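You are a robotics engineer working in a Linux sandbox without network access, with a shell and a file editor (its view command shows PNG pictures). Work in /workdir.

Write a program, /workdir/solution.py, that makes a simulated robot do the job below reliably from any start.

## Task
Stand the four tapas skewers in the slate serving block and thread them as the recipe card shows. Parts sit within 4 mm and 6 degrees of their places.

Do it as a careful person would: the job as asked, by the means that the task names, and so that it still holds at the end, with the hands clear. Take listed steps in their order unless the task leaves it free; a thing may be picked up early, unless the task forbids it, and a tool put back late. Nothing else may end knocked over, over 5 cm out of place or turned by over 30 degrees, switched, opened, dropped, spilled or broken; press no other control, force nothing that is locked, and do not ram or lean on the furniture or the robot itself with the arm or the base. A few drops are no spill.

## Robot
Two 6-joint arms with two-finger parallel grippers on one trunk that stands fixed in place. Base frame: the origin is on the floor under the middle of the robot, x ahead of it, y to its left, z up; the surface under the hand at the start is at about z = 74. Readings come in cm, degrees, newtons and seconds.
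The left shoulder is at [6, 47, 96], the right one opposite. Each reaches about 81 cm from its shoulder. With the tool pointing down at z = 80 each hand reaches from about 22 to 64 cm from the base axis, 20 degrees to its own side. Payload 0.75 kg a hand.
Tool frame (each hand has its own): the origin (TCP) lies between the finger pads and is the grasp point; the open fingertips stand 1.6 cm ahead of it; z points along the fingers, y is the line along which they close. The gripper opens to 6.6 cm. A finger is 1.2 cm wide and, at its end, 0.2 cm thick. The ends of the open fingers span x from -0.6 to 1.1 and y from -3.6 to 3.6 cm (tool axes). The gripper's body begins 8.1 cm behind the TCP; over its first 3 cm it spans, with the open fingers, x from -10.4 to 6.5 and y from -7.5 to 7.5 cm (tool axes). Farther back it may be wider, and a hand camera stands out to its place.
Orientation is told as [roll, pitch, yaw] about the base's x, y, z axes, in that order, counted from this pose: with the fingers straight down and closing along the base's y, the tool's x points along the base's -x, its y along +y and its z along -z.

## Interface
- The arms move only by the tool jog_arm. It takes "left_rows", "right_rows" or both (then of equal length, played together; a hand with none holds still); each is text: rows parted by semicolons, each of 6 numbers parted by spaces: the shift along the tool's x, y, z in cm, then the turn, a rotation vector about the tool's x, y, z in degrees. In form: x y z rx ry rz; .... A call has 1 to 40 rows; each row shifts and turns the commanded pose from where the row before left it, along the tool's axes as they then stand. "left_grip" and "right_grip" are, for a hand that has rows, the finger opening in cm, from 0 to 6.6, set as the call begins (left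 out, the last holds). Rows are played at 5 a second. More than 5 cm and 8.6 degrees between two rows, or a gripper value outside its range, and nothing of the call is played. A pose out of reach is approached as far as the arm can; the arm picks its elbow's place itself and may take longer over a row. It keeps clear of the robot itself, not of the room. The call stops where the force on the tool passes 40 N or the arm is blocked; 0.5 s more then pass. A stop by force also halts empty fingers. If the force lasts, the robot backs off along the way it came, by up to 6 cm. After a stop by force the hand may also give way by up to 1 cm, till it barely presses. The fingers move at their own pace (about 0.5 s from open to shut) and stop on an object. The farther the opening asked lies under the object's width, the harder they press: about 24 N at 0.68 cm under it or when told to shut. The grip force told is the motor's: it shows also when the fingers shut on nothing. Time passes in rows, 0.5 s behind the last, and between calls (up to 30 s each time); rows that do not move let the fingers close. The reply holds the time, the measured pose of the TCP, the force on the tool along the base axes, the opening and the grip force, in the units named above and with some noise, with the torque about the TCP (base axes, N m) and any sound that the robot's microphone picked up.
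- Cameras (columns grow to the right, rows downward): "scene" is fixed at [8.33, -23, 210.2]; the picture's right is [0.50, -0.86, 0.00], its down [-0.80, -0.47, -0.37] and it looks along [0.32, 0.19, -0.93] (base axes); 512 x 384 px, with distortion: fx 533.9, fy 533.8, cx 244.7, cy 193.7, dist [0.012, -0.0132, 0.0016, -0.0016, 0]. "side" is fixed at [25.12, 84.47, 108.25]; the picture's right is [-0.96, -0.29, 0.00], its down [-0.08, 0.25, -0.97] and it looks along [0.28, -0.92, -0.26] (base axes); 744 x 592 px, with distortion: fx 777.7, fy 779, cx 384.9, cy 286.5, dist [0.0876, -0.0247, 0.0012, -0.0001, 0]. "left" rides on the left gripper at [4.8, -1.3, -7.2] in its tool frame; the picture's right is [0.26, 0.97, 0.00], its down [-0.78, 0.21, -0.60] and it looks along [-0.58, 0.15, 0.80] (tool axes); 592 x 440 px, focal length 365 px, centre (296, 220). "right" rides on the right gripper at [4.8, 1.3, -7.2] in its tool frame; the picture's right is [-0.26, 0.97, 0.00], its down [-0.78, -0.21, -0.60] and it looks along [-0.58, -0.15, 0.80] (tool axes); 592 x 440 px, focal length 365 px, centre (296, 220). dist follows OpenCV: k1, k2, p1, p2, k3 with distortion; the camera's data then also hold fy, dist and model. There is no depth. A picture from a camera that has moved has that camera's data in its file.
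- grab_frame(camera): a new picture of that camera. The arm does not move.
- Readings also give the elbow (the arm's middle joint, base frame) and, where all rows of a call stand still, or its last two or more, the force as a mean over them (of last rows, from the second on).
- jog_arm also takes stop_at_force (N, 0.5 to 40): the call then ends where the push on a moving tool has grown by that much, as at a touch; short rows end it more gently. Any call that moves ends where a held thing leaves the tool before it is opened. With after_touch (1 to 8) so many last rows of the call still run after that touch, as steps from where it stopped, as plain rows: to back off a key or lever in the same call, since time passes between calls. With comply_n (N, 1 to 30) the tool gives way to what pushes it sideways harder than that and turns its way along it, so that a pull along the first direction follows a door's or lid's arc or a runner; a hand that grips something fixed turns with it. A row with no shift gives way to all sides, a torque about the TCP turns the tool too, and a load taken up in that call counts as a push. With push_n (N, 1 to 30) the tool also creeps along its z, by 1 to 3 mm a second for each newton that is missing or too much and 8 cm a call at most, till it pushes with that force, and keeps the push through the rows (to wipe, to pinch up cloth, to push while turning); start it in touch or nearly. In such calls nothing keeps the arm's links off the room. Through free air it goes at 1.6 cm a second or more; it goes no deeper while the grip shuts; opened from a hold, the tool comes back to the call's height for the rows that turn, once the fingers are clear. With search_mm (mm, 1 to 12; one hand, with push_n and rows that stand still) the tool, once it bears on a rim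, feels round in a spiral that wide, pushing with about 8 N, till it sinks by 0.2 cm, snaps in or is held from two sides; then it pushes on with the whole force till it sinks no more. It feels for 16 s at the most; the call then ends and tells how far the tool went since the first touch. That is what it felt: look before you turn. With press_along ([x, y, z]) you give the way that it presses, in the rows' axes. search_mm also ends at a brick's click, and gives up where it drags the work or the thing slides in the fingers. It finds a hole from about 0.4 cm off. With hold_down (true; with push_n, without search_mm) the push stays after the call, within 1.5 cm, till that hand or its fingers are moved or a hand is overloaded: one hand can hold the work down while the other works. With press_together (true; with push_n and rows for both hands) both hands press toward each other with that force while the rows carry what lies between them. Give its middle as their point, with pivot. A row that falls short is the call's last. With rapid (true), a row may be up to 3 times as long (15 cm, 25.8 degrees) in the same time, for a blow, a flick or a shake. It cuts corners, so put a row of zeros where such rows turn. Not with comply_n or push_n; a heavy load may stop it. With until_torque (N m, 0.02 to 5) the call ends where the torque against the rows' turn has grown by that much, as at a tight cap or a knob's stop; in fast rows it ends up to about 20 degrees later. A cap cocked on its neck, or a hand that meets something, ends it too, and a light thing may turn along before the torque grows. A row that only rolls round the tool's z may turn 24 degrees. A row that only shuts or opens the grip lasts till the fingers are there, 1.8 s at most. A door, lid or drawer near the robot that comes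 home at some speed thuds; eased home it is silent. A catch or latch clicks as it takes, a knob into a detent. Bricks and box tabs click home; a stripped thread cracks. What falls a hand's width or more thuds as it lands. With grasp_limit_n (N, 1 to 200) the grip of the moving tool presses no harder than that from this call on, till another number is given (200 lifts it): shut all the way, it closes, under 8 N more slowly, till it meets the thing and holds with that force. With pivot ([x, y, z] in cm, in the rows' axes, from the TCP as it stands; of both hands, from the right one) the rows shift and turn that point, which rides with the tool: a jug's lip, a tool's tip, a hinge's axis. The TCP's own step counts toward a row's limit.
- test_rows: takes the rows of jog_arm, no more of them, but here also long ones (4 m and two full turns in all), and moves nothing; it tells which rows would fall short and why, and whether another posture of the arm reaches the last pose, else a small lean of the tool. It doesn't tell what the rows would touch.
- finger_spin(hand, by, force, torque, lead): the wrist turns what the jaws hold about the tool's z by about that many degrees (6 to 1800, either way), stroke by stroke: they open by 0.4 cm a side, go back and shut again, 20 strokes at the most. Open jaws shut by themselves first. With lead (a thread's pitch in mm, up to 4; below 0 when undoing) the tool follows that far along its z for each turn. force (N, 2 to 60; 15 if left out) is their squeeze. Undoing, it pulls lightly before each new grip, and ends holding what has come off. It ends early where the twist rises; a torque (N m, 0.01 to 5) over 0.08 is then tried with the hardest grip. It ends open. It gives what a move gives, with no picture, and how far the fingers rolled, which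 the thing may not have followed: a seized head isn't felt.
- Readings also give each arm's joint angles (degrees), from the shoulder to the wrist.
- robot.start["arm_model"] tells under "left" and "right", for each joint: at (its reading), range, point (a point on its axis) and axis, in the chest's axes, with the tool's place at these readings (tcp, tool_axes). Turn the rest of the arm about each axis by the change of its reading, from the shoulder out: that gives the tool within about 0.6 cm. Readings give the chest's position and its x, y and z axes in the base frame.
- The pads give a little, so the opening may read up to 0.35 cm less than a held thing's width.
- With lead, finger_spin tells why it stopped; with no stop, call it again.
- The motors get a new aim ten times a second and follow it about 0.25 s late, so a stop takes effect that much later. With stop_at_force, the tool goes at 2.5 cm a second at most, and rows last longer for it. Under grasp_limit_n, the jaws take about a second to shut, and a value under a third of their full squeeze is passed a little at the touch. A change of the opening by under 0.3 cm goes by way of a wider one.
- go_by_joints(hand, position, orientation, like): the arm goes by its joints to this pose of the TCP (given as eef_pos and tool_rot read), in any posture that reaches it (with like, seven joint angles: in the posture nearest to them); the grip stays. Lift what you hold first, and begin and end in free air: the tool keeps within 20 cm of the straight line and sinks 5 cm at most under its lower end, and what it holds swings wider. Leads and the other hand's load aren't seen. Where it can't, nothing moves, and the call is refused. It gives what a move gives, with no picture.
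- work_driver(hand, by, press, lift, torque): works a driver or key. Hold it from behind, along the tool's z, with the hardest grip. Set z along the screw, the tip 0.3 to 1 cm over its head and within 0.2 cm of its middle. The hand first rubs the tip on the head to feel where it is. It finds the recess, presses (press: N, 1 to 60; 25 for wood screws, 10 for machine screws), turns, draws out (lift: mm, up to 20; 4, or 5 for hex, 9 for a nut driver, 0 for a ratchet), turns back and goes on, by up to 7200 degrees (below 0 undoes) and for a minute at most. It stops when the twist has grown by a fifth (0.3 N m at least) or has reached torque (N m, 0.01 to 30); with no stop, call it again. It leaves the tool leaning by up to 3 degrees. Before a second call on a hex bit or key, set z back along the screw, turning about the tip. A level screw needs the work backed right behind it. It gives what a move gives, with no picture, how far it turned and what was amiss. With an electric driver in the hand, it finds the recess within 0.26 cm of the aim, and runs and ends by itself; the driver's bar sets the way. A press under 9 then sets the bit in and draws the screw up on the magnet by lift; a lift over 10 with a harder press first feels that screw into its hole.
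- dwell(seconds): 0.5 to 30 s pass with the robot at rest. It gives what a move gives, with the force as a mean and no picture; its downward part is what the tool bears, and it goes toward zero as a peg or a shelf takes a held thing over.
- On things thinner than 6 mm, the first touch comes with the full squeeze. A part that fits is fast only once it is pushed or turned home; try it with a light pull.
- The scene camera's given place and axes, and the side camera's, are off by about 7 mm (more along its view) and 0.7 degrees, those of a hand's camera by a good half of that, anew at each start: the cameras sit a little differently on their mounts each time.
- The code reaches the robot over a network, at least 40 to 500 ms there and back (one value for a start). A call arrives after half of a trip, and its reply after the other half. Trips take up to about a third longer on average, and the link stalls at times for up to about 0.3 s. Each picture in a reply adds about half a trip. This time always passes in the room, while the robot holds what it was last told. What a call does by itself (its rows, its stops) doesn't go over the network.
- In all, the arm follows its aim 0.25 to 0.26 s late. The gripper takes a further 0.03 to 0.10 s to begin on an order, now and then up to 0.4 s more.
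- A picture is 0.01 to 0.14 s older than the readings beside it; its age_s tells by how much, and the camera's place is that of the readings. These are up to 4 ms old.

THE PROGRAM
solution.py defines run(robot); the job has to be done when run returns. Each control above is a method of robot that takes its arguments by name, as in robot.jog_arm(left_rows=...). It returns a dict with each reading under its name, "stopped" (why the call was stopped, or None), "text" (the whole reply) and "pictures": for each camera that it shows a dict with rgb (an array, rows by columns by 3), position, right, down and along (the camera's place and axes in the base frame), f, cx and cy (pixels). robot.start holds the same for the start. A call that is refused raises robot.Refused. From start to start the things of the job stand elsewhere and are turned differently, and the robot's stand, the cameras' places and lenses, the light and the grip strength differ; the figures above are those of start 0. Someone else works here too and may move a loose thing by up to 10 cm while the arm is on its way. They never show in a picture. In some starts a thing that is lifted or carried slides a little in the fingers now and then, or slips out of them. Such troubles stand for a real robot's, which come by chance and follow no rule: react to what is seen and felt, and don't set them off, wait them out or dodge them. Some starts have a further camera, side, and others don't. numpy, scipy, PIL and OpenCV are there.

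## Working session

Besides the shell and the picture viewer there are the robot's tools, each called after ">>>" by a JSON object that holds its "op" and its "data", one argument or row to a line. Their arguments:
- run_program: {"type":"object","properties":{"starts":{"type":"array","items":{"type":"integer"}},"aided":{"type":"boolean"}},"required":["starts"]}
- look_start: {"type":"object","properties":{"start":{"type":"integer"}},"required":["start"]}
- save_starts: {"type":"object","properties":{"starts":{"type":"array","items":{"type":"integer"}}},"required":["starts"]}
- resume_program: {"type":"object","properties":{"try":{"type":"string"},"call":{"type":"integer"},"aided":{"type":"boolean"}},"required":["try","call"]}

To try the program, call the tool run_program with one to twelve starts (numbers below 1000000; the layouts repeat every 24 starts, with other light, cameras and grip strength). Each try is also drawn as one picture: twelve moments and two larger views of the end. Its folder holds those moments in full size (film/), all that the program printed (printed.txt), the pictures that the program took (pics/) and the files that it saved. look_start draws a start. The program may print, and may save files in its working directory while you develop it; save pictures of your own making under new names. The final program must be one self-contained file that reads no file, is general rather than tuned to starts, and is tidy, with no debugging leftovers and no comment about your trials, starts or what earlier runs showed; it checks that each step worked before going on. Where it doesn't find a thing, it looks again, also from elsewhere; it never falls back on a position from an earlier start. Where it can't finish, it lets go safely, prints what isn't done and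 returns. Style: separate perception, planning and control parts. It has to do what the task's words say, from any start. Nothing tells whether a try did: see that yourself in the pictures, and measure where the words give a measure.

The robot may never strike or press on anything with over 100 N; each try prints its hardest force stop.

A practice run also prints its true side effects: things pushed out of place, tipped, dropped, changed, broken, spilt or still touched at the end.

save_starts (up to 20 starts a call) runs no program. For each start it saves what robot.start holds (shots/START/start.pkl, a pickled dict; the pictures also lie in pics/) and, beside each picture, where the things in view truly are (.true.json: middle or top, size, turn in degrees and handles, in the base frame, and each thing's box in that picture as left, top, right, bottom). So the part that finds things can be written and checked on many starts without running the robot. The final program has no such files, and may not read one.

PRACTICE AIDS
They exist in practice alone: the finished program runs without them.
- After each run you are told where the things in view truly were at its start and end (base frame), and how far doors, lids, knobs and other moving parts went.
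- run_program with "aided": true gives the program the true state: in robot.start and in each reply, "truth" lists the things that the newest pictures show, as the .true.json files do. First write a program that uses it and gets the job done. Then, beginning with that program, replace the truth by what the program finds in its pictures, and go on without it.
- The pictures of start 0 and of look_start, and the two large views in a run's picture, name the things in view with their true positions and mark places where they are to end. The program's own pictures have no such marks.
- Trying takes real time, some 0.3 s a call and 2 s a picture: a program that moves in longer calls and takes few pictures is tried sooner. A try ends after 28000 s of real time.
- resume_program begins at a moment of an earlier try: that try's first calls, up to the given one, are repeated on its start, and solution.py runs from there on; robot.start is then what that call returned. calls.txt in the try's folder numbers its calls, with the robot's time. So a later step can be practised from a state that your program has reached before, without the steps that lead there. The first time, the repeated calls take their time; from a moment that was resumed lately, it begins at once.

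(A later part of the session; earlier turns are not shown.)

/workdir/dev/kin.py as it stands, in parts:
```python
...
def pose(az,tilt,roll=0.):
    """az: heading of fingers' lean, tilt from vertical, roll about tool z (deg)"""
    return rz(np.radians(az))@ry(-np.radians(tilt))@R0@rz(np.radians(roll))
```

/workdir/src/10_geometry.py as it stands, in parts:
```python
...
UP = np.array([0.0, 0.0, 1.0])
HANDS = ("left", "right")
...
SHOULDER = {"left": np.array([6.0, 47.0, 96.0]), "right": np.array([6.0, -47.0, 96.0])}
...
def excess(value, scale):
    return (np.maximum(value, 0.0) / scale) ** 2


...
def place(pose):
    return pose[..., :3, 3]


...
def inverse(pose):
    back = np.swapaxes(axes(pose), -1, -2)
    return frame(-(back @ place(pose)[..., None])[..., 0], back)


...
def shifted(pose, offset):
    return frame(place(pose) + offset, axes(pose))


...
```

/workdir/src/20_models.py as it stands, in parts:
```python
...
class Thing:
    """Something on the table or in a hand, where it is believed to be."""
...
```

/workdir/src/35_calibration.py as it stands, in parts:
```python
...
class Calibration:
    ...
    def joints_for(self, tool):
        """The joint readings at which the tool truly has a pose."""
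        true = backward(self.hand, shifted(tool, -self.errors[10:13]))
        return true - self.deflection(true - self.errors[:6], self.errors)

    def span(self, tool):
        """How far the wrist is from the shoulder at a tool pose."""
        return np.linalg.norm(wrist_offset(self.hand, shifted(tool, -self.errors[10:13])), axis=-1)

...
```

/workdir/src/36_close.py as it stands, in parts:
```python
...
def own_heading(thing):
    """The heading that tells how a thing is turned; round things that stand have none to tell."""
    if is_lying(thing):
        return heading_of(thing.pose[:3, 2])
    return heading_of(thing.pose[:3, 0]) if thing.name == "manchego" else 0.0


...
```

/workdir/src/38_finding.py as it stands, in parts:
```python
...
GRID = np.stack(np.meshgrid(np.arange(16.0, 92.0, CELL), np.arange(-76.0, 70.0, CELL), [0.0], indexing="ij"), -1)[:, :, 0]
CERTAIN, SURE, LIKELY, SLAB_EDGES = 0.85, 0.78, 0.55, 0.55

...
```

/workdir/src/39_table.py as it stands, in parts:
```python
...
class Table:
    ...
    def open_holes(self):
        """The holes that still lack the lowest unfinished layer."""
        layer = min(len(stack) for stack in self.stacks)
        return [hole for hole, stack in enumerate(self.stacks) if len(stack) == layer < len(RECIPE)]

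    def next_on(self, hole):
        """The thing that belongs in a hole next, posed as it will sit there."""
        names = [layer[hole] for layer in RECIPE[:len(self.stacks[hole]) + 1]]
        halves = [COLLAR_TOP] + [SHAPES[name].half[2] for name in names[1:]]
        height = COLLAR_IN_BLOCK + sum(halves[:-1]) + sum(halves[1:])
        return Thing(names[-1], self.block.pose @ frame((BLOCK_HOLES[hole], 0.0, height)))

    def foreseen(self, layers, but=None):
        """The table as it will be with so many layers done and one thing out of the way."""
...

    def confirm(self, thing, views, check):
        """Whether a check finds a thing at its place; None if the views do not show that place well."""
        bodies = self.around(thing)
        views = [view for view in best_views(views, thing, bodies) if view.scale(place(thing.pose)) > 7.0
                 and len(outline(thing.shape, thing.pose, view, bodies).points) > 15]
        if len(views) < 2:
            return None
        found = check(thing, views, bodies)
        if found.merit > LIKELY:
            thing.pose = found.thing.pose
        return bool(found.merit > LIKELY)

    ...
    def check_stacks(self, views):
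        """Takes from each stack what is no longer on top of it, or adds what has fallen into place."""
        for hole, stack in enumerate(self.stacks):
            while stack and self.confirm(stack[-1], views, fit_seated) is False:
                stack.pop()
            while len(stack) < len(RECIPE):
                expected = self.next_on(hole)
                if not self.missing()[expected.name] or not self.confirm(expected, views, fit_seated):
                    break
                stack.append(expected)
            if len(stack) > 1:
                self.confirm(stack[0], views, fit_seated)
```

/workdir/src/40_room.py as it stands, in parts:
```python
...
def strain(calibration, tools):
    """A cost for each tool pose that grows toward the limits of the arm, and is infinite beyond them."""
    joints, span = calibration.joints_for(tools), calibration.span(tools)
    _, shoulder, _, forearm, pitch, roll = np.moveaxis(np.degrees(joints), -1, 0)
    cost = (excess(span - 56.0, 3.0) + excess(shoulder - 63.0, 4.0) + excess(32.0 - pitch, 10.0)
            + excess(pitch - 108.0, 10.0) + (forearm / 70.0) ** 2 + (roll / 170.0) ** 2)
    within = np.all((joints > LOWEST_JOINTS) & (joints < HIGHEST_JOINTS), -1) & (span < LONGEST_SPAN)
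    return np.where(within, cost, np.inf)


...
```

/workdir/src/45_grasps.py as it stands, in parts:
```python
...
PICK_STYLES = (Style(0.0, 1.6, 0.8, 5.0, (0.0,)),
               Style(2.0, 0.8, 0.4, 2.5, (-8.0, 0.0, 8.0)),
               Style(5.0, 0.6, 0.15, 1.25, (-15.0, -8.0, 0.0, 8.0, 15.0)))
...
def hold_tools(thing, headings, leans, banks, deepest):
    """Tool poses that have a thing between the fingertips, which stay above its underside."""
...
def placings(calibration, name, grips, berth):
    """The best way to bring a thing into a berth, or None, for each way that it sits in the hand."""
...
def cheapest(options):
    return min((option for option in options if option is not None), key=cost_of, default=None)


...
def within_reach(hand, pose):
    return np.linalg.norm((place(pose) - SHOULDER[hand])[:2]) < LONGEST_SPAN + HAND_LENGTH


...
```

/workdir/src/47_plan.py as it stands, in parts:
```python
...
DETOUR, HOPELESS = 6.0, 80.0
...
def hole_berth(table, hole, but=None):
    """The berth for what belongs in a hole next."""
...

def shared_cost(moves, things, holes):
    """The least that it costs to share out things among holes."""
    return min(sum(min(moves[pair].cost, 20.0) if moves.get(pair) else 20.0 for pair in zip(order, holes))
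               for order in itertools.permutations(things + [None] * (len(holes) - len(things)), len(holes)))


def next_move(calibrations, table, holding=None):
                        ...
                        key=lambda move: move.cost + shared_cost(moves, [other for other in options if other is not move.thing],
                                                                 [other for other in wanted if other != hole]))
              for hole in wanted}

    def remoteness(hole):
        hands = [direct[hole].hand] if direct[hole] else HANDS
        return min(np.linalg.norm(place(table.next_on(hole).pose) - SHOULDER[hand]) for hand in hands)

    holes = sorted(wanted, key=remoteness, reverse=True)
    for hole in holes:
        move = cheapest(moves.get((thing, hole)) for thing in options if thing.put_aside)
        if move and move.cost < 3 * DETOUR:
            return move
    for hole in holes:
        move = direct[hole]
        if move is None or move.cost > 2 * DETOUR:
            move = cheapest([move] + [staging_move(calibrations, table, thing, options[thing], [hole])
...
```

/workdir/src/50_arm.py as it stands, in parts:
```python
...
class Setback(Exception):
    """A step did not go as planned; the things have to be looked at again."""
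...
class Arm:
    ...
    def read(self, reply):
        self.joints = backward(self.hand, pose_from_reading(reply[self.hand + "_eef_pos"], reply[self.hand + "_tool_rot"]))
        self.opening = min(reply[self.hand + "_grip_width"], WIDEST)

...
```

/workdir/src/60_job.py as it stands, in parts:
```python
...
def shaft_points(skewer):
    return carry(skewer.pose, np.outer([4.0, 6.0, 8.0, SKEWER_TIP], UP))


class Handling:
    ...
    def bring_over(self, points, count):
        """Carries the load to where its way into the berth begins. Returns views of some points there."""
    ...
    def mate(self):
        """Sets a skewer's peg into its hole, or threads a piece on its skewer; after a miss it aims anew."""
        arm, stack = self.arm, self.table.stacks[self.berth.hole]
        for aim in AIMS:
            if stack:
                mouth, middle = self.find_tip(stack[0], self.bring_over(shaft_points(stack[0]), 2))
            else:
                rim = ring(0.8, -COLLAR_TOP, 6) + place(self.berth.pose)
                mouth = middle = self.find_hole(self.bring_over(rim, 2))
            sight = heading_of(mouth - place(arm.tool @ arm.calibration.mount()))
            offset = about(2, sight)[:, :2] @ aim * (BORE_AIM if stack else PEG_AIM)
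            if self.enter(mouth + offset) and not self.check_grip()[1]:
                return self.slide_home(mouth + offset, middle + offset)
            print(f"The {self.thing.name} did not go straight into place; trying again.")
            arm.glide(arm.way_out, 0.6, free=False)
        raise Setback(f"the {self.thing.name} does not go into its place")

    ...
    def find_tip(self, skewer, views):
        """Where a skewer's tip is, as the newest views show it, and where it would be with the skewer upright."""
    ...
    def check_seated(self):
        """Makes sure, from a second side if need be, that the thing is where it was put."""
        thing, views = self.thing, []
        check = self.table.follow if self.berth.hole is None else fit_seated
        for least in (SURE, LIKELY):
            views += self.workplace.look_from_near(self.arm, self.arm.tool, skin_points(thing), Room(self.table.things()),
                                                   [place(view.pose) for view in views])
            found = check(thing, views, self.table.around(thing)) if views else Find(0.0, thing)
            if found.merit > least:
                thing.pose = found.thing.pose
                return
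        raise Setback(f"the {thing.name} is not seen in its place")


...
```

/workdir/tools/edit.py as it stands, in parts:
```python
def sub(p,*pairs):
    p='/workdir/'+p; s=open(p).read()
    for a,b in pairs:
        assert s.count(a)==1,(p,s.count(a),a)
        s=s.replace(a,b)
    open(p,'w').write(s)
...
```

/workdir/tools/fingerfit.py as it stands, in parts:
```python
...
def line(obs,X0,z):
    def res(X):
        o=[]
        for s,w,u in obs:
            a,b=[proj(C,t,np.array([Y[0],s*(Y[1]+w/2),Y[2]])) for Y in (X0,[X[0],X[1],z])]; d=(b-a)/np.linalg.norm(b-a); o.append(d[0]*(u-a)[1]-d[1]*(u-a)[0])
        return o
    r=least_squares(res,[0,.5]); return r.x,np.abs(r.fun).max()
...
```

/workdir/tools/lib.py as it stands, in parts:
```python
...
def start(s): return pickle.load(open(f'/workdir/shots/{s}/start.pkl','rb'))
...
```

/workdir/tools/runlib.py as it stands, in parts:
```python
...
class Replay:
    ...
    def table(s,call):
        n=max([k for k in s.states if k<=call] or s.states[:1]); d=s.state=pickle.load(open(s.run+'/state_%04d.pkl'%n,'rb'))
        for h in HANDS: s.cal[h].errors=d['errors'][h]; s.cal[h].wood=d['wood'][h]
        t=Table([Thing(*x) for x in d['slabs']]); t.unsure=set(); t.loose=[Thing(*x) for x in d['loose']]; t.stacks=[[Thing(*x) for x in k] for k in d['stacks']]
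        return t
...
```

```bash
cd /workdir; cat > tools/_b.py <<'EOF'
import re,glob,collections,numpy as np
S=collections.defaultdict(list); C=collections.defaultdict(list)
for d in sorted(glob.glob('/workdir/runs/02[0-2]_start*'))+sorted(glob.glob('/workdir/runs/027_start*')):
    if '50809' in d: continue
    L=open(d+'/notes.txt').read().split('\n'); upd={l.split()[0] for l in L if ' update ' in l}
    for l in L:
        m=re.match(r'(\d+)  seated (\S+) (\w+) \[.*?\] t\S+ (?:yaw \S+)? (\d)',l)
        if m: (S if m[1] in upd else C)[m[3]].append((float(m[2]),int(m[4]),d[-9:],m[1]))
for lab,D in (('survey',S),('check',C)):
    for n,v in D.items():
        v.sort(); x=np.array([a[0] for a in v]); print(lab,n,len(v),np.histogram(x,[0,.4,.55,.62,.7,.78,.85,1.1])[0],[(a[0],a[2],a[3]) for a in v if .4<a[0]<.7][:6])
EOF
./py tools/_b.py
```

```text
survey skewer 482 [175   0   0   1  16  50 240] [(0.66, 'tart50001', '635')]
survey gherkin 11 [1 0 1 0 5 4 0] [(0.6, '2_start84', '308')]
survey olive 76 [ 1  0  0  0  0  2 73] []
survey tomato 81 [ 4  0  0  0  0 24 53] []
survey chorizo 7 [2 0 0 0 1 0 4] []
survey manchego 8 [1 0 0 0 0 0 7] []
survey onion 5 [0 0 0 0 0 1 4] []
check skewer 602 [  0   2   1   1   4   8 586] [(0.47, '1_start80', '654'), (0.49, '2_start86', '627'), (0.61, 'tart50001', '196'), (0.69, '2_start87', '832')]
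check gherkin 81 [ 0  0  1  0 11 25 44] [(0.55, '1_start81', '299')]
check chorizo 74 [ 0  0  1  0  2 16 55] [(0.6, 'tart50102', '238')]
check onion 68 [ 0  0  0  0  0  1 67] []
check manchego 69 [ 0  0  0  0  0  0 69] []
check tomato 68 [ 0  0  0  0  0  1 67] []
check olive 69 [ 0  0  0  0  1 12 56] []
```

```bash
cd /workdir; cat > tools/_a.py <<'EOF'
from runlib import *
import sys
def access(cal,table,hole):
    thing=table.next_on(hole); leans=np.radians(np.arange(-55.,56,5))
    grips=inverse(hold_tools(thing,own_heading(thing)+0*leans,leans,0*leans,0.8))@thing.pose; berth=hole_berth(table,hole)
    way=cheapest(w for h in HANDS if within_reach(h,berth.pose) for w in placings(cal[h],thing.name,grips,berth))
    return way.cost if way else 99
part=int(sys.argv[1])
for k,d in enumerate(sorted(glob.glob('/workdir/runs/02[12]_start*'))):
    if k%2!=part: continue
    R=Replay(d.split('/')[-1]); t=R.table(0); t.loose=[]; line=[]; t0=time.time()
    for layer in range(4):
        a=t.foreseen(layer); now=[access(R.cal,a,h) for h in range(4)]; harm=[]
        for h in range(4):
            b=t.foreseen(layer); b.stacks[h].append(b.next_on(h))
            for o in range(4):
                if o!=h and abs(o-h)<3:
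                    c=access(R.cal,b,o)
                    if c-now[o]>1.5: harm.append('%d>%d:%.0f'%(h,o,c-now[o]))
        line.append('[%s] %s'%(' '.join('%.0f'%x for x in now),' '.join(harm)))
    print(int(d.split('start')[1])%24,' | '.join(line),'%.0fs'%(time.time()-t0),flush=True)
EOF
(timeout 570 ./py tools/_a.py 0 > view/a0.txt 2>&1 &) ; timeout 570 ./py tools/_a.py 1 > view/a1.txt 2>&1; sleep 8; cat view/a0.txt view/a1.txt | sort -n
```

```text
0 [1 2 2 3]  | [1 2 3 3]  | [1 1 3 2]  | [1 1 2 2]  4s
1 [5 2 1 1] 1>0:94 2>0:94 2>1:2 3>2:2 | [7 4 1 1]  | [6 1 1 0]  | [3 1 1 0]  5s
2 [1 1 2 3] 1>3:2 2>3:2 | [1 1 3 8]  | [0 0 2 4]  | [0 0 1 3]  5s
3 [1 1 1 1]  | [1 1 0 1]  | [0 0 0 0]  | [0 0 0 0]  18s
4 [1 1 2 2]  | [1 2 2 2]  | [1 1 2 1]  | [1 0 1 0]  7s
5 [1 1 2 1]  | [1 2 1 2]  | [1 1 2 1]  | [0 0 1 0]  7s
6 [1 1 1 1]  | [1 1 1 1]  | [0 0 1 1]  | [0 0 0 0]  15s
7 [1 1 1 1]  | [1 1 1 1]  | [1 0 0 0]  | [1 0 0 0]  13s
8 [1 1 1 1]  | [1 1 1 1]  | [0 0 0 0]  | [0 0 0 0]  15s
9 [1 1 1 2]  | [1 1 1 2]  | [0 0 1 1]  | [0 0 1 1]  11s
10 [1 1 1 1]  | [1 1 1 1]  | [1 1 0 0]  | [1 0 0 0]  12s
11 [2 1 1 1]  | [1 1 1 1]  | [1 0 0 0]  | [1 0 0 0]  10s
12 [2 2 2 1]  | [1 2 1 1]  | [1 1 1 0]  | [2 1 1 0]  5s
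13 [1 1 2 1]  | [1 2 1 1]  | [1 1 1 0]  | [1 0 1 0]  8s
14 [1 1 1 1]  | [1 1 1 1]  | [0 0 0 0]  | [0 0 0 0]  16s
15 [1 1 2 8] 0>1:2 1>2:97 1>3:91 2>3:91 | [1 2 5 10]  | [0 1 2 8]  | [0 0 1 7]  4s
16 [1 1 1 1]  | [1 1 1 1]  | [1 0 0 0]  | [1 0 0 0]  11s
17 [1 1 1 1]  | [1 1 1 1]  | [0 0 1 1]  | [0 0 0 0]  16s
18 [1 1 1 1]  | [1 1 1 1]  | [0 0 0 0]  | [0 0 0 0]  15s
19 [1 1 2 1]  | [1 2 2 2]  | [1 1 2 1]  | [1 0 1 0]  7s
20 [2 1 1 1]  | [1 2 1 1]  | [2 1 1 0]  | [1 0 1 0]  10s
21 [1 1 1 1]  | [1 1 1 1]  | [0 0 1 0]  | [0 0 0 0]  17s
22 [1 1 1 1]  | [1 1 1 1]  | [0 0 0 0]  | [0 0 0 0]  15s
23 [1 1 2 1]  | [1 1 1 2]  | [0 0 2 1]  | [0 0 1 0]  8s
```

```bash
cd /workdir; cat > tools/_a.py <<'EOF'
from runlib import *
for run,hole,h in (('027_start50607',3,'left'),('027_start50809',0,'right'),('021_start74',3,'right')):
    R=Replay(run); t=R.table(0); t.loose=[]; cal=R.cal[h]; print(run,place(t.next_on(hole).pose),{k:round(np.linalg.norm((place(t.next_on(hole).pose)-SHOULDER[k])[:2]),1) for k in HANDS})
    for layer in range(4):
        a=t.foreseen(layer); thing=a.next_on(hole); berth=hole_berth(a,hole); leans=np.radians(np.arange(35.,62.6,2.5))
        grips=inverse(hold_tools(thing,own_heading(thing)+0*leans,leans,0*leans,0.8))@thing.pose
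        W=placings(cal,thing.name,grips,berth); s=[]
        for l,g,w in zip(leans,grips,W):
            if w:
                T=shifted(w.pose@inverse(g),np.array([berth.entry,w.drop])[:,None]*UP)
                s.append('%.1f: c%.1f sp%.1f sh%.1f d%.1f'%(np.degrees(l),w.cost,cal.span(T).max(),np.degrees(cal.joints_for(T))[:,1].max(),w.drop))
        print('  ',thing.name,' | '.join(s))
st=start(0); print([j['range'] for j in st['arm_model']['left']['joints']] if 'joints' in st['arm_model']['left'] else st['arm_model']['left'])
EOF
./py tools/_a.py; grep -n "def excess" -A4 src/10_geometry.py
```

```text
027_start50607 [65.85  1.73 78.4 ] {'left': np.float64(75.0), 'right': np.float64(77.2)}
   skewer 52.5: c7.1 sp58.9 sh69.0 d0.0 | 55.0: c7.6 sp58.5 sh68.4 d0.0 | 57.5: c8.4 sp58.5 sh69.0 d0.0 | 60.0: c9.6 sp58.1 sh68.5 d0.0
   gherkin 50.0: c10.1 sp59.9 sh65.4 d3.5 | 52.5: c11.2 sp59.2 sh62.6 d4.5 | 55.0: c12.1 sp59.1 sh63.1 d4.5 | 57.5: c13.5 sp58.5 sh61.1 d5.6 | 60.0: c14.5 sp59.2 sh64.8 d5.6 | 62.5: c15.4 sp58.8 sh64.1 d5.6
   onion 50.0: c8.3 sp59.9 sh65.8 d1.5 | 52.5: c8.7 sp59.2 sh63.0 d2.5 | 55.0: c10.2 sp59.1 sh63.6 d2.5 | 57.5: c11.0 sp58.6 sh61.5 d3.6 | 60.0: c12.9 sp59.3 sh65.3 d3.6 | 62.5: c14.7 sp59.6 sh67.7 d3.6
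   tomato 52.5: c4.8 sp59.5 sh64.5 d0.0 | 55.0: c7.1 sp59.4 sh63.8 d1.3 | 57.5: c8.1 sp58.8 sh62.6 d1.3 | 60.0: c9.4 sp58.3 sh60.8 d2.3 | 62.5: c11.2 sp57.8 sh60.2 d2.3
027_start50809 [66.95 -5.63 78.4 ] {'left': np.float64(80.5), 'right': np.float64(73.7)}
   skewer 45.0: c4.7 sp58.9 sh67.5 d0.0 | 47.5: c4.4 sp58.3 sh65.9 d0.0 | 50.0: c4.9 sp58.2 sh66.6 d0.0 | 52.5: c5.2 sp57.7 sh65.7 d0.0 | 55.0: c5.9 sp57.3 sh65.1 d0.0 | 57.5: c6.9 sp57.0 sh65.2 d0.0 | 60.0: c7.4 sp57.8 sh68.2 d0.0 | 62.5: c9.5 sp57.8 sh69.0 d0.0
   chorizo 45.0: c7.4 sp59.5 sh63.4 d2.5 | 47.5: c8.5 sp58.8 sh60.7 d3.5 | 50.0: c9.4 sp58.6 sh61.2 d3.5 | 52.5: c10.8 sp58.0 sh59.1 d4.5 | 55.0: c12.3 sp57.4 sh58.2 d4.5 | 57.5: c13.4 sp58.1 sh60.4 d5.6 | 60.0: c13.8 sp57.6 sh59.8 d5.6 | 62.5: c15.0 sp57.2 sh59.5 d5.6
   manchego 45.0: c6.2 sp59.9 sh66.2 d0.0 | 47.5: c6.6 sp59.2 sh63.0 d1.4 | 50.0: c7.4 sp58.5 sh60.6 d2.4 | 52.5: c9.1 sp57.9 sh58.6 d3.4 | 55.0: c10.5 sp57.3 sh57.8 d3.4 | 57.5: c12.6 sp56.7 sh56.2 d4.4 | 60.0: c14.4 sp56.2 sh55.8 d4.4
   olive 45.0: c3.0 sp59.7 sh63.2 d0.0 | 47.5: c2.6 sp59.0 sh61.3 d0.0 | 50.0: c3.4 sp58.8 sh61.7 d0.0 | 52.5: c5.7 sp58.2 sh60.6 d0.0 | 55.0: c7.3 sp57.6 sh58.4 d1.4 | 57.5: c9.3 sp57.0 sh56.8 d2.4 | 60.0: c9.5 sp57.8 sh60.1 d2.4 | 62.5: c12.3 sp59.8 sh68.6 d2.4
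021_start74 [67.82  9.38 78.4 ] {'left': np.float64(72.4), 'right': np.float64(83.7)}
   skewer 
   gherkin 
   onion 
   tomato 
{'at': [60.15, 13.03, 0.01, 72.21, 0.07, 95.71, 59.91], 'range': [[-175.0, 175.0], [-104.0, 70.0], [0.0, 0.0], [2.0, 178.0], [-175.0, 175.0], [-105.0, 126.0], [-175.0, 175.0]], 'point': [[6.0, 47.0, -4.8], [6.0, 47.0, 0.0], [6.0, 47.0, 0.0], [12.26, 36.1, 27.88], [22.18, 18.81, 29.54], [27.14, 10.17, 30.37], [27.04, 10.32, 19.9]], 'axis': [[0.0, 0.0, -1.0], [0.8673, 0.4978, 0.0], [0.0, 0.0, 0.0], [0.8673, 0.4978, 0.0], [-0.4961, 0.8643, -0.0829], [0.8673, 0.4977, -0.0012], [0.0094, -0.0139, 0.9999]], 'slides': [False, False, False, False, False, False, False], 'tcp': [26.96, 10.45, 10.4], 'tool_axes': [[-1.0, 0.0034, 0.0087], [0.0035, 0.9999, 0.0139], [-0.0086, 0.0139, -0.9999]]}
36:def excess(value, scale):
37-    return (np.maximum(value, 0.0) / scale) ** 2
38-
39-
40-def about(axis, angle):
```

```bash
cd /workdir; cat > tools/_e.py <<'EOF'
from edit import *
sub('src/40_room.py',
('''            + excess(pitch - 108.0, 10.0) + (forearm / 70.0) ** 2 + (roll / 170.0) ** 2)
''','''            + excess(pitch - 108.0, 10.0) + (forearm / 70.0) ** 2 + (roll / 170.0) ** 2)
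    brink = excess(span - 59.2, 0.45) + excess(shoulder - 68.3, 0.75)
'''),
('''    return np.where(within, cost, np.inf)''','''    return np.where(within, cost + brink, np.inf)'''))
sub('src/38_finding.py',
('''CERTAIN, SURE, LIKELY, SLAB_EDGES = 0.85, 0.78, 0.55, 0.55''','''CERTAIN, SURE, PLAIN, LIKELY, SLAB_EDGES = 0.85, 0.78, 0.68, 0.55, 0.55'''))
sub('src/39_table.py',
('''    def confirm(self, thing, views, check):''','''    def confirm(self, thing, views, check, least=LIKELY):'''),
('''        if found.merit > LIKELY:
            thing.pose = found.thing.pose
        return bool(found.merit > LIKELY)''','''        if found.merit > least:
            thing.pose = found.thing.pose
        return bool(found.merit > least)'''),
('''or not self.confirm(expected, views, fit_seated):''','''or not self.confirm(expected, views, fit_seated, PLAIN):'''),
('''or adds what has fallen into place."""''','''or adds what has plainly fallen into place."""'''))
sub('src/60_job.py',
('''                mouth, middle = self.find_tip(stack[0], self.bring_over(shaft_points(stack[0]), 2))
''','''                views = self.bring_over(shaft_points(stack[0]), 2)
                if len(stack) > 1 and self.table.confirm(stack[-1], views, fit_seated) is False:
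                    raise Setback(f"the {stack[-1].name} that has to go first is not on the skewer")
                mouth, middle = self.find_tip(stack[0], views)
'''))
sub('src/47_plan.py',
('''def shared_cost(moves, things, holes):''','''def access_costs(calibrations, table, holes):
    """What it costs at the least to set a skewer into each of some holes, if it could be held at any slant."""
    leans, costs = np.radians(np.arange(-60.0, 61.0, 5.0)), []
    skewer = Thing("skewer", np.eye(4))
    grips = inverse(hold_tools(skewer, 0.0 * leans, leans, 0.0 * leans, PICK_STYLES[0].depth))
    for berth in (hole_berth(table, hole) for hole in holes):
        way = cheapest(way for hand in HANDS if within_reach(hand, berth.pose)
                       for way in placings(calibrations[hand], skewer.name, grips, berth))
        costs.append(way.cost if way else HOPELESS)
    return np.array(costs)


def harmless_holes(calibrations, table):
    """The open holes that can be filled now without a skewer barring the way to another."""
    holes, bare, harms = table.open_holes(), table.foreseen(0), []
    if table.stacks[holes[0]]:
        return holes
    bare.loose = []
    before = access_costs(calibrations, bare, holes)
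    for number, hole in enumerate(holes):
        bare.stacks[hole].append(bare.next_on(hole))
        after = access_costs(calibrations, bare, np.delete(holes, number))
        harms.append(np.max(after - np.delete(before, number), initial=0.0))
        bare.stacks[hole].pop()
    return [hole for hole, harm in zip(holes, harms) if harm < min(harms) + 3.0]


def shared_cost(moves, things, holes):'''),
('''    holes = sorted(wanted, key=remoteness, reverse=True)''','''    holes = sorted(harmless_holes(calibrations, table), key=remoteness, reverse=True)'''))
EOF
python3 tools/_e.py; cat tools/t_plan.py; sed -n '/^1[0-9][0-9] \|^2[0-9][0-9] /p' runs/027_start50304/notes.txt | grep -v " follow" | cut -c1-150 | sed -n '1,60p'
```

```text
from lib import *
def layout(s):
    st=start(s); T=truethings(truth(s)); run=f'/workdir/runs/010_start{s}'
    cal={h:Calibration(h,inverse(pose_from_reading(st[h+'_eef_pos'],st[h+'_tool_rot']))@camera_pose(st['pictures'][h]),View(st['pictures'][h])) for h in HANDS}
    b=[x for x in T if x.name=='block'][0]; sk=[x for x in T if x.name=='skewer']; sk.sort(key=lambda t:t.pose[0,3]+.1*t.pose[1,3]); d=place(sk[-1].pose)-place(sk[0].pose)
    if b.pose[1,0]>0: b.pose=b.pose@frame(rotation=about(2,np.pi))
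    c=np.mean([place(x.pose) for x in sk],0); c[2]=74; rack=Thing('rack',frame(c,about(2,heading_of(d))))
    if os.path.exists(run+'/slabs.pkl'):
        S=[Thing(*x) for x in pickle.load(open(run+'/slabs.pkl','rb'))]; F=[b,rack]+[x for x in S if x.name in('card','board')]; P=[Thing(*x) for x in pickle.load(open(run+'/pieces.pkl','rb'))]
        for x in F: x.pose[2,3]=TABLE
    else:
        v=View(st['pictures']['scene']); v.wood=table_tone([v])
        F=[b,rack,Thing('card',slab_guesses([v],'card',1)[0])]+[Thing('board',p) for p in slab_guesses([v],'board',2)]; P=[x for x in T if x.name in PIECES]
        for p in P: p.pose=p.pose@frame(rotation=about(1,np.radians(p.tilt)))
        F=[f for f in F if f.name!='board' or not any(covered(place(p.pose)[None],[f],('board',),.8)[0] and p.pose[2,3]<75.4 for p in P+[b,rack])]
    for p in P: p.pose=shifted(p.pose,-np.clip(above_ground(carry(p.pose,p.shape.points),F).min(),-.4,.4)*UP)
    t=Table(F); t.unsure=set(); t.loose=sk+P
    if t.missing()['tomato']:
        x=Thing('tomato',frame()); sp,_=free_spots(t,x); x.pose=frame(sp[np.linalg.norm(sp-[40,-35,74],axis=1).argmin()]+1.2*UP); t.loose.append(x)
    return cal,t
def play(s):
    cal,t=layout(s); t0=time.time(); out=f'{s}:'
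    for k in range(30):
        if not t.open_holes(): break
        m=next_move(cal,t)
        if m is None: out+=' STUCK %s %s'%(t.open_holes(),[(x.name,place(x.pose)[:2].round()) for x in t.loose if x.name in [t.next_on(h).name for h in t.open_holes()]]); break
        src='*' if m.thing not in t.loose else ''
        out+=' %s%s%s%s'%(m.thing.name[:2],src,m.hand[0].upper(),'_' if m.berth.hole is None else m.berth.hole)+('(%.0f)'%m.cost if m.cost>7 else '')+('d%.0f'%m.way.drop if m.way.drop>1.5 else '')
        t.take(m.thing); t.put(m.way.pose,m.berth.hole)
    print(out,'t%.0f'%(time.time()-t0),flush=True)
if __name__=='__main__':
    L=[int(x) for x in sys.argv[2:]] or range(24)
    for s in L[int(sys.argv[1])::2]: play(s)
101  enter False 2,4/1.09 -14,-18/0.84 -4,-27/0.90 -14,10/0.82 -1,-2/1.05 19,1/-0.05 [-3.8, -3.0, 5.8] p20 r45
108  held 0.93 [ 0.52 -0.03  1.34] moved 0.02 3.0 axis [-0.87 -0.01 -0.5 ] w 1.27
108  hole [ 0.03 -0.02  0.18] 3
115  enter True -12,14/1.23 3,22/1.56 4,11/1.58 -9,-14/1.40 -6,-5/1.46 3,-1/-0.75 [1.6, 1.4, 3.0] p9 r-42
116  held 0.89 [ 0.54 -0.03  1.35] moved 0.02 4.0 axis [-0.9  -0.02 -0.44] w 1.27
117  home [-0.08  0.04  0.17] [-1.3, -0.3, 3.0]
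119 !!! Setback the right arm found no free way
131  seated 0.93 skewer [-0.    0.04  0.03] t0.2  3 
131 update 3 views; missing {} stacks [0, 1, 0, 0] blk [59.06  4.76 74.  ] []
131 === right skewer [ 47.46 -17.1   77.84] t0 h0 -> 2 cost 7.5 lean 45 drop 0.0 open 3.0
136  seated 0.95 skewer [ 0.01 -0.05 -0.02] t0.4  2 
136  seated 0.95 skewer [-0.    0.   -0.01] t0.4  2 
138  track skewer [ 47.48 -17.14  77.81] t0 h0
140  track skewer [ 47.47 -17.14  77.81] t0 h0
144  held 0.96 [ 0.08 -0.03  1.42] moved 0.09 0.9 axis [ 0.71  0.   -0.7 ] w 1.26
152  held 0.96 [ 0.07 -0.02  1.42] moved 0.02 0.2 axis [ 0.71 -0.   -0.7 ] w 1.26
152  hole [-0.06 -0.05  0.07] 3
161  enter True 12,6/1.02 -6,8/0.98 -12,-5/0.93 -12,-11/1.07 -1,4/1.25 -1,-4/1.26 -5,4/0.98 0,-5/-0.70 [0.2, 0.9, 2.0] p28 r12
162  held 0.94 [0.06 0.   1.39] moved 0.04 1.0 axis [ 0.72 -0.02 -0.7 ] w 1.25
163  home [ 0.03 -0.08  0.03] [-5.9, -5.6, 3.7]
167  seated 0.94 skewer [-0.04  0.08 -0.01] t0.6  1 
167 === right skewer [ 55.86 -17.67  77.87] t0 h0 -> 3 cost 5.7 lean 40 drop 0.0 open 3.0
172  seated 0.93 skewer [-0.    0.08  0.01] t0.5  2 
172  seated 0.94 skewer [0. 0. 0.] t0.5  2 
174  track skewer [ 55.85 -17.61  77.92] t0 h0
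176  track skewer [ 55.85 -17.61  77.93] t0 h0
180  held 0.95 [ 0.18 -0.03  1.44] moved 0.03 2.0 axis [-0.66  0.   -0.75] w 1.30
186  held 0.96 [ 0.19 -0.03  1.47] moved 0.03 0.4 axis [-0.66 -0.   -0.75] w 1.30
186  hole [ 0.03 -0.01  0.21] 3
192  enter True -3,20/0.76 -16,11/0.74 -9,13/0.96 -7,-1/0.97 11,-7/-0.61 [-3.7, -2.6, 2.6] p32 r5
193  held 0.93 [ 0.17 -0.03  1.49] moved 0.03 3.2 axis [-0.62  0.01 -0.79] w 1.30
194  home [0.1  0.02 0.24] [-5.7, -4.1, 1.6]
198  seated 0.92 skewer [0.09 0.01 0.12] t0.5  1 
198 === left skewer [ 43.28 -16.78  77.8 ] t0 h0 -> 0 cost 9.8 lean 45 drop 0.0 open 3.0
203  seated 0.89 skewer [ 0.03 -0.19  0.17] t0.3  2 
203  seated 0.90 skewer [ 0. -0.  0.] t0.4  2 
205  track skewer [ 43.29 -16.99  77.99] t0 h0
207  track skewer [ 43.28 -16.99  78.  ] t0 h0
211  held 0.93 [0.58 0.03 1.43] moved 0.13 2.0 axis [-0.73  0.01 -0.69] w 1.31
217  held 0.95 [0.58 0.02 1.44] moved 0.01 0.6 axis [-0.72  0.01 -0.69] w 1.31
217  hole [0.1  0.12 0.04] 3
228  enter True 20,-30/0.63 12,-6/0.65 -23,10/0.68 4,7/1.25 4,8/1.26 -5,9/1.13 3,6/1.55 4,5/1.57 1,-2/1.59 13,-7/-0.54 [-3.9, 5.7, 0.9] p74 r49
229  held 0.90 [0.56 0.03 1.47] moved 0.04 5.0 axis [-0.66 -0.01 -0.75] w 1.31
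230  home [0.2  0.07 0.1 ] [3.9, -5.0, -1.8]
234  seated 0.92 skewer [ 0.04 -0.03  0.13] t0.3  1 
234 === right gherkin [ 52.86 -41.95  74.9 ] t0 h0 -> 1 cost 10.1 lean 50 drop 0.0 open 4.0
241  track gherkin [ 52.82 -41.79  74.99] t1 h0
243  track gherkin [ 52.81 -41.78  75.01] t1 h0
247  held 0.88 [ 0.3  -0.01  1.13] moved 0.04 0.6 axis [-0.78  0.   -0.62] w 2.31
253  held 0.92 [0.35 0.   1.16] moved 0.06 0.6 axis [-0.79  0.   -0.61] w 2.30
253  tip 0.97 [-0.05  0.03  0.1 ] t0.3 3 
257  enter False -1,13/0.53 0,-4/0.59 4,3/-0.18 [-1.0, -0.1, 1.2] p32 r8
264  held 0.92 [ 0.36 -0.    1.17] moved 0.02 0.9 axis [-0.78  0.   -0.63] w 2.30
264  tip 0.96 [-0.01 -0.05  0.03] t0.3 3 
271  enter False 2,5/0.30 8,-19/0.93 4,17/1.08 4,-12/1.11 -1,2/0.85 1,4/-0.19 [-6.0, -6.5, -0.1] p35 r-10
278  held 0.92 [ 0.36 -0.01  1.18] moved 0.02 0.6 axis [-0.78 -0.   -0.62] w 2.30
278  tip 0.97 [ 0.    0.01 -0.03] t0.3 3 
284  enter True 33,-32/1.48 -9,28/1.05 3,23/1.19 -4,1/1.42 -2,-2/-0.40 [-2.8, -3.6, 1.6] p35 r-12
285  held 0.92 [ 0.34 -0.01  1.2 ] moved 0.02 0.6 axis [-0.78  0.01 -0.62] w 2.30
289  home [ 0.11 -0.02  0.45] [-1.2, -0.9, 1.7]
```

```bash
cd /workdir; grep -E "===|!!!|update|enter" runs/027_start50304/notes.txt | sed -n '14,70p' | cut -c1-140; (timeout 570 ./py tools/t_plan.py 0 > view/a0.txt 2>&1 &) ; timeout 570 ./py tools/t_plan.py 1 > view/a1.txt 2>&1; sleep 20; cat view/a0.txt view/a1.txt | sort -n
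```

```text
257  enter False -1,13/0.53 0,-4/0.59 4,3/-0.18 [-1.0, -0.1, 1.2] p32 r8
271  enter False 2,5/0.30 8,-19/0.93 4,17/1.08 4,-12/1.11 -1,2/0.85 1,4/-0.19 [-6.0, -6.5, -0.1] p35 r-10
284  enter True 33,-32/1.48 -9,28/1.05 3,23/1.19 -4,1/1.42 -2,-2/-0.40 [-2.8, -3.6, 1.6] p35 r-12
293 === right chorizo [34.2   7.77 74.67] t1 h0 -> 2 cost 6.8 lean 45 drop 0.0 open 4.6
322  enter False 16,18/0.85 5,5/0.75 -10,-7/1.27 11,7/1.92 15,7/2.58 5,7/3.00 18,9/4.30 5,-6/5.54 20,-1/7.10 56,-8/-0.04 [4.4, 4.4, 6.4] p49
340  enter True 38,-9/1.19 10,-15/1.32 16,-3/2.69 14,7/3.97 15,-6/5.15 8,-11/6.45 12,1/7.26 12,1/7.27 -9,-6/6.86 11,-17/-2.85 [5.1, 5.6, -1.
349 === right gherkin [ 63.93 -38.41  74.9 ] t0 h0 -> 3 cost 5.6 lean 40 drop 0.0 open 4.0
372  enter True 50,4/0.37 6,-1/0.27 -5,0/0.45 -3,-7/-0.73 [-2.6, -1.5, 2.0] p45 r5
386  enter True -5,-9/0.72 1,-14/0.98 2,-13/1.01 -2,-5/0.99 -3,-4/-1.16 [-6.1, -5.0, 0.6] p37 r-7
395 === left chorizo [43.31 14.09 74.69] t1 h0 -> 0 cost 1.4 lean 10 drop 0.0 open 4.6
422  enter True -3,-12/0.68 -10,3/0.77 8,6/0.56 18,1/0.85 -9,1/0.53 0,3/0.82 -8,0/-1.12 [-5.6, 4.5, -0.3] p74 r3
431 === right onion [ 63.72 -15.75  74.95] t0 h0 -> 3 cost 4.5 lean 40 drop 0.0 open 3.8
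461  enter True 2,-5/1.11 -5,-5/1.06 2,11/1.43 1,11/1.43 -0,13/1.42 -2,-13/1.43 -2,-13/1.43 -3,5/1.44 -3,5/1.46 11,3/-1.01 [-0.5, 0.2, 1.3] 
469 === left manchego [60.83 37.95 75.  ] t0 h-7 -> 2 cost 6.9 lean 40 drop 0.0 open 3.7
496  enter True 11,16/0.39 -7,3/0.98 13,12/1.11 -9,14/0.96 2,13/1.08 -4,-3/1.05 -3,-12/-0.65 [-7.3, 3.8, 0.2] p51 r-23
504 === left onion [42.15 -3.03 74.98] t2 h0 -> 1 cost 2.2 lean 25 drop 0.0 open 3.8
533  enter True 7,-26/0.99 -8,-22/0.84 -9,-2/1.32 12,-4/1.56 8,4/1.56 -9,2/1.52 23,2/2.07 -16,2/1.76 4,3/1.84 -0,3/-1.21 [-7.4, 4.6, -0.6] p
541 === left manchego [66.14 32.15 75.01] t1 h-0 -> 0 cost 1.5 lean 15 drop 0.0 open 3.7
567  enter True 16,20/0.98 -7,12/0.64 7,1/1.04 -31,-2/0.68 17,3/0.90 -2,0/0.89 3,-1/-0.49 [1.7, -0.2, 0.1] p68 r-8
575 === right tomato [ 37.78 -28.49  75.23] t2 h0 -> 1 cost 6.8 lean 50 drop 0.0 open 4.4
589 !!! Setback the right arm was stopped: stopped in row 12 (right hand): the held thing left the tool; the commanded pose is now the measu
600 update 3 views; missing {'tomato': 1} stacks [3, 3, 3, 3] blk [59.07  4.75 74.  ] []
648 update 23 views; missing {} stacks [3, 3, 3, 3] blk [59.05  4.75 74.  ] ['tomato [ 39.63 -23.15  75.39] t87 h82']
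648 === right tomato [ 39.63 -23.15  75.39] t87 h82 -> 1 cost 8.3 lean 30 drop 0.0 open 4.4
676  enter True -37,-19/-0.61 -2,-10/1.94 -14,10/1.80 -8,10/1.90 1,-6/2.18 -0,-7/2.12 -10,-5/2.06 2,-1/2.56 12,-5/-1.83 [-0.2, 1.7, 1.1] p34
683 === right tomato [ 42.15 -40.37  75.22] t1 h0 -> 3 cost 4.6 lean 40 drop 0.0 open 4.4
712  enter True 3,-54/0.45 -14,2/0.70 15,11/1.45 -9,-11/0.88 20,14/1.06 2,-9/0.91 0,11/0.91 -3,10/0.88 -5,8/0.86 -15,0/-1.25 [-5.8, -5.8, 0.
719 === left olive [42.66 36.02 76.4 ] t0 h0 -> 2 cost 5.1 lean 40 drop 0.0 open 3.6
745  enter False 15,-13/0.35 -26,20/0.16 -3,23/0.81 4,3/0.62 -2,1/0.61 -8,4/0.05 [0.2, -0.3, 1.3] p43 r-19
761  enter True -15,-1/0.79 -12,-12/0.86 10,-8/1.05 -9,-2/0.79 -10,-1/0.90 8,2/1.10 -6,0/0.98 -10,9/-1.11 [-6.8, 4.3, -0.1] p40 r-19
768 === left olive [45.08  1.41 75.21] t1 h0 -> 0 cost 1.3 lean 15 drop 0.0 open 3.6
791  enter True -27,13/1.03 -0,12/1.07 -1,-0/1.11 10,-11/-1.09 [-3.3, 1.5, 0.5] p64 r-3
814 update 5 views; missing {} stacks [4, 4, 4, 4] blk [59.06  4.76 74.  ] []
814 === right skewer [55.21 12.86 78.53] t0 h0
821 === right skewer [57.73  7.47 78.43] t0 h0
827 === right skewer [60.31  2.05 78.58] t0 h0
833 === right skewer [62.76 -3.41 78.43] t3 h0
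0: skR1(12) skR2 skR3 skL0(10) ghR1(9) chR2 ghR3 chL0 onR3 maL2(8) onL1 maL0 toR1(8) toR3 olL2 olL0 t17
1: skR0(9) skR1 skR2 skR3 chR0(13)d4 chL2(12) ghR1 ghR3 maL_(20) maR0(12)d2 onR1 maL_(11) maR2 onR3 olL2(11) olL_(16) olR0(8) toR1 toR3 t28
2: skR0 skL3(7) skL2 skL1 ghR_(9) ghL3(10)d2 chL2 ghR_(13) ghL1 chL0 onR1(10) onR_(15) onL3(7) maL2(8) maL0 toR1(10) toR_(15) toL3 olL2 olL0 t20
3: skR0 skR1 skR2 skR3 ghR1 ghR3 chL2 chL0 onR3 maL2 onL1 maL0 toR1 toR3 olL2 olL0 t34
4: skR1(7) skR2 skR3 skL0 chL2 ghR3 ghL1 chL0 onR1 maL2 onR3 maL0 toR1 olL2 toR3 olL0 t19
5: maR_(21) skR0(10) skR1 skR2 skR3 ghR1 chR2 ghR3 chL0 maR2 onR3 onL1 maL0 toR1 olL2 toR3 olL0 t26
6: skR3 skR2 skR1 skR0 ghR3 chL2 chL0 ghR1 onR3 maL2 maL0 onR1 toL3 olL2 olL0 toR1 t44
7: skR0 skR1 skR2 skR3 ghR1 chL0 chR2 ghR3 maL2 onR1 maL0 onR3 olL2 toR1 olL0 toR3 t29
8: skR0 skR1 skR2 skR3 chL0 ghR1 chR2 ghR3 maL2(12)d2 maL0 onR1 onR3 olL2 olL0 toR1 toR3 t31
9: skR3 skR2(10) skR1 skR0 ghR3 ghR1 chR0 chL2 onR3 onR1 maR0 maL2 toR3 toR1 olL2 olL0 t36
10: skR0 skR1 skR2 skR3 chL0 ghR1 chR2 ghR3 maL_(9) maL0 onR1 maL_(19) maR2 onR3 olL0 toR1 olL2 toR3 t35
11: skR0 skR1 skR2 skR3 chL0 ghR1 chR2(9) ghR3 maL0 onR1 maR2 onR3 olL0 toR1 olR2(7) toR3 t33
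12: skR1 skR_(19) skL0 skR2 skR3 ghR1(9) chL0 chL2 ghR3 onR1 maL0 maL2 onR3 olL0 olL2 toL1 toR3 t21
13: onL_(13) skR0(7) skR1 skR2 skR3 ghR1 chL2 chL0 ghR3 onL1 maL2 maL0 onR3 toR1 olL2 olL0 toR3 t29
14: skR0 skR1 skR2 skR3 chL0 ghR1 chR2 ghR3 maL0 onR1 maR2 onR3 olL2(8) olL0 toR1 toR3 t31
15: skL3(22) skR_(19) skL2 skR_(19) skL1 skR_(19) skL0 ghR3(16)d4 ghR_(10) ghL1 chL2(7) chL0 onR3(16) onR1(10) maL2 maL0 toR_(8) toL1 toR_(16) toL3(9) olL2 olL0 t48
16: skR0 skR1 skR2 skR3 chR0 ghR1 chR2 ghR3 maL_(8) maR0 onR1 maL_(21) maR2 onR3 olL0 toR1 olR2 toR3 t43
17: skR3 skR2 skR1 skR0 ghR3 ghR1 chL2 chL0 onR3 onR1 maL2 maL0 toR3 toR1 olL2 olL0 t49
18: skR3 skR2 skR1 skR0 chL2(8) chL0 ghR3 ghR1 maL0 onR3 maR2 onR1 olL0 toR3 olR2 toR1 t28
19: onL_(16) skR1 skR2 skR3 skL0 chL2 ghL1 ghR3 chL0 onL1 maL2 onR3 maL0 olL2 toL1 toR3 olL0 t27
20: skR0 skR1 skR2 skR3 chL0 ghR1 chL2 ghR3 maL0 onR1 maL2 onR3 olL0 toR1 olR2 toR3 t22
21: skR3 skR2 skR1 skR0 ghR3 chL2 ghR1 chL0 onR3 maL2 onR1 maL0 toR3 olL2 toR1 olL0 t30
22: skR3 skR2 skR1 skR0 ghR1(7) ghL3 chL2 chL0 onR1 onL3 maL2 maL0 toR3 toR1 olL2 olL0 t35
23: skR1 skR2 skR3 skL0(10) chL2 ghR3 ghL1 chL0 onR1 maL2 onR3 maL0 toR1(10) olL2 toR3 olL0 t31
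```

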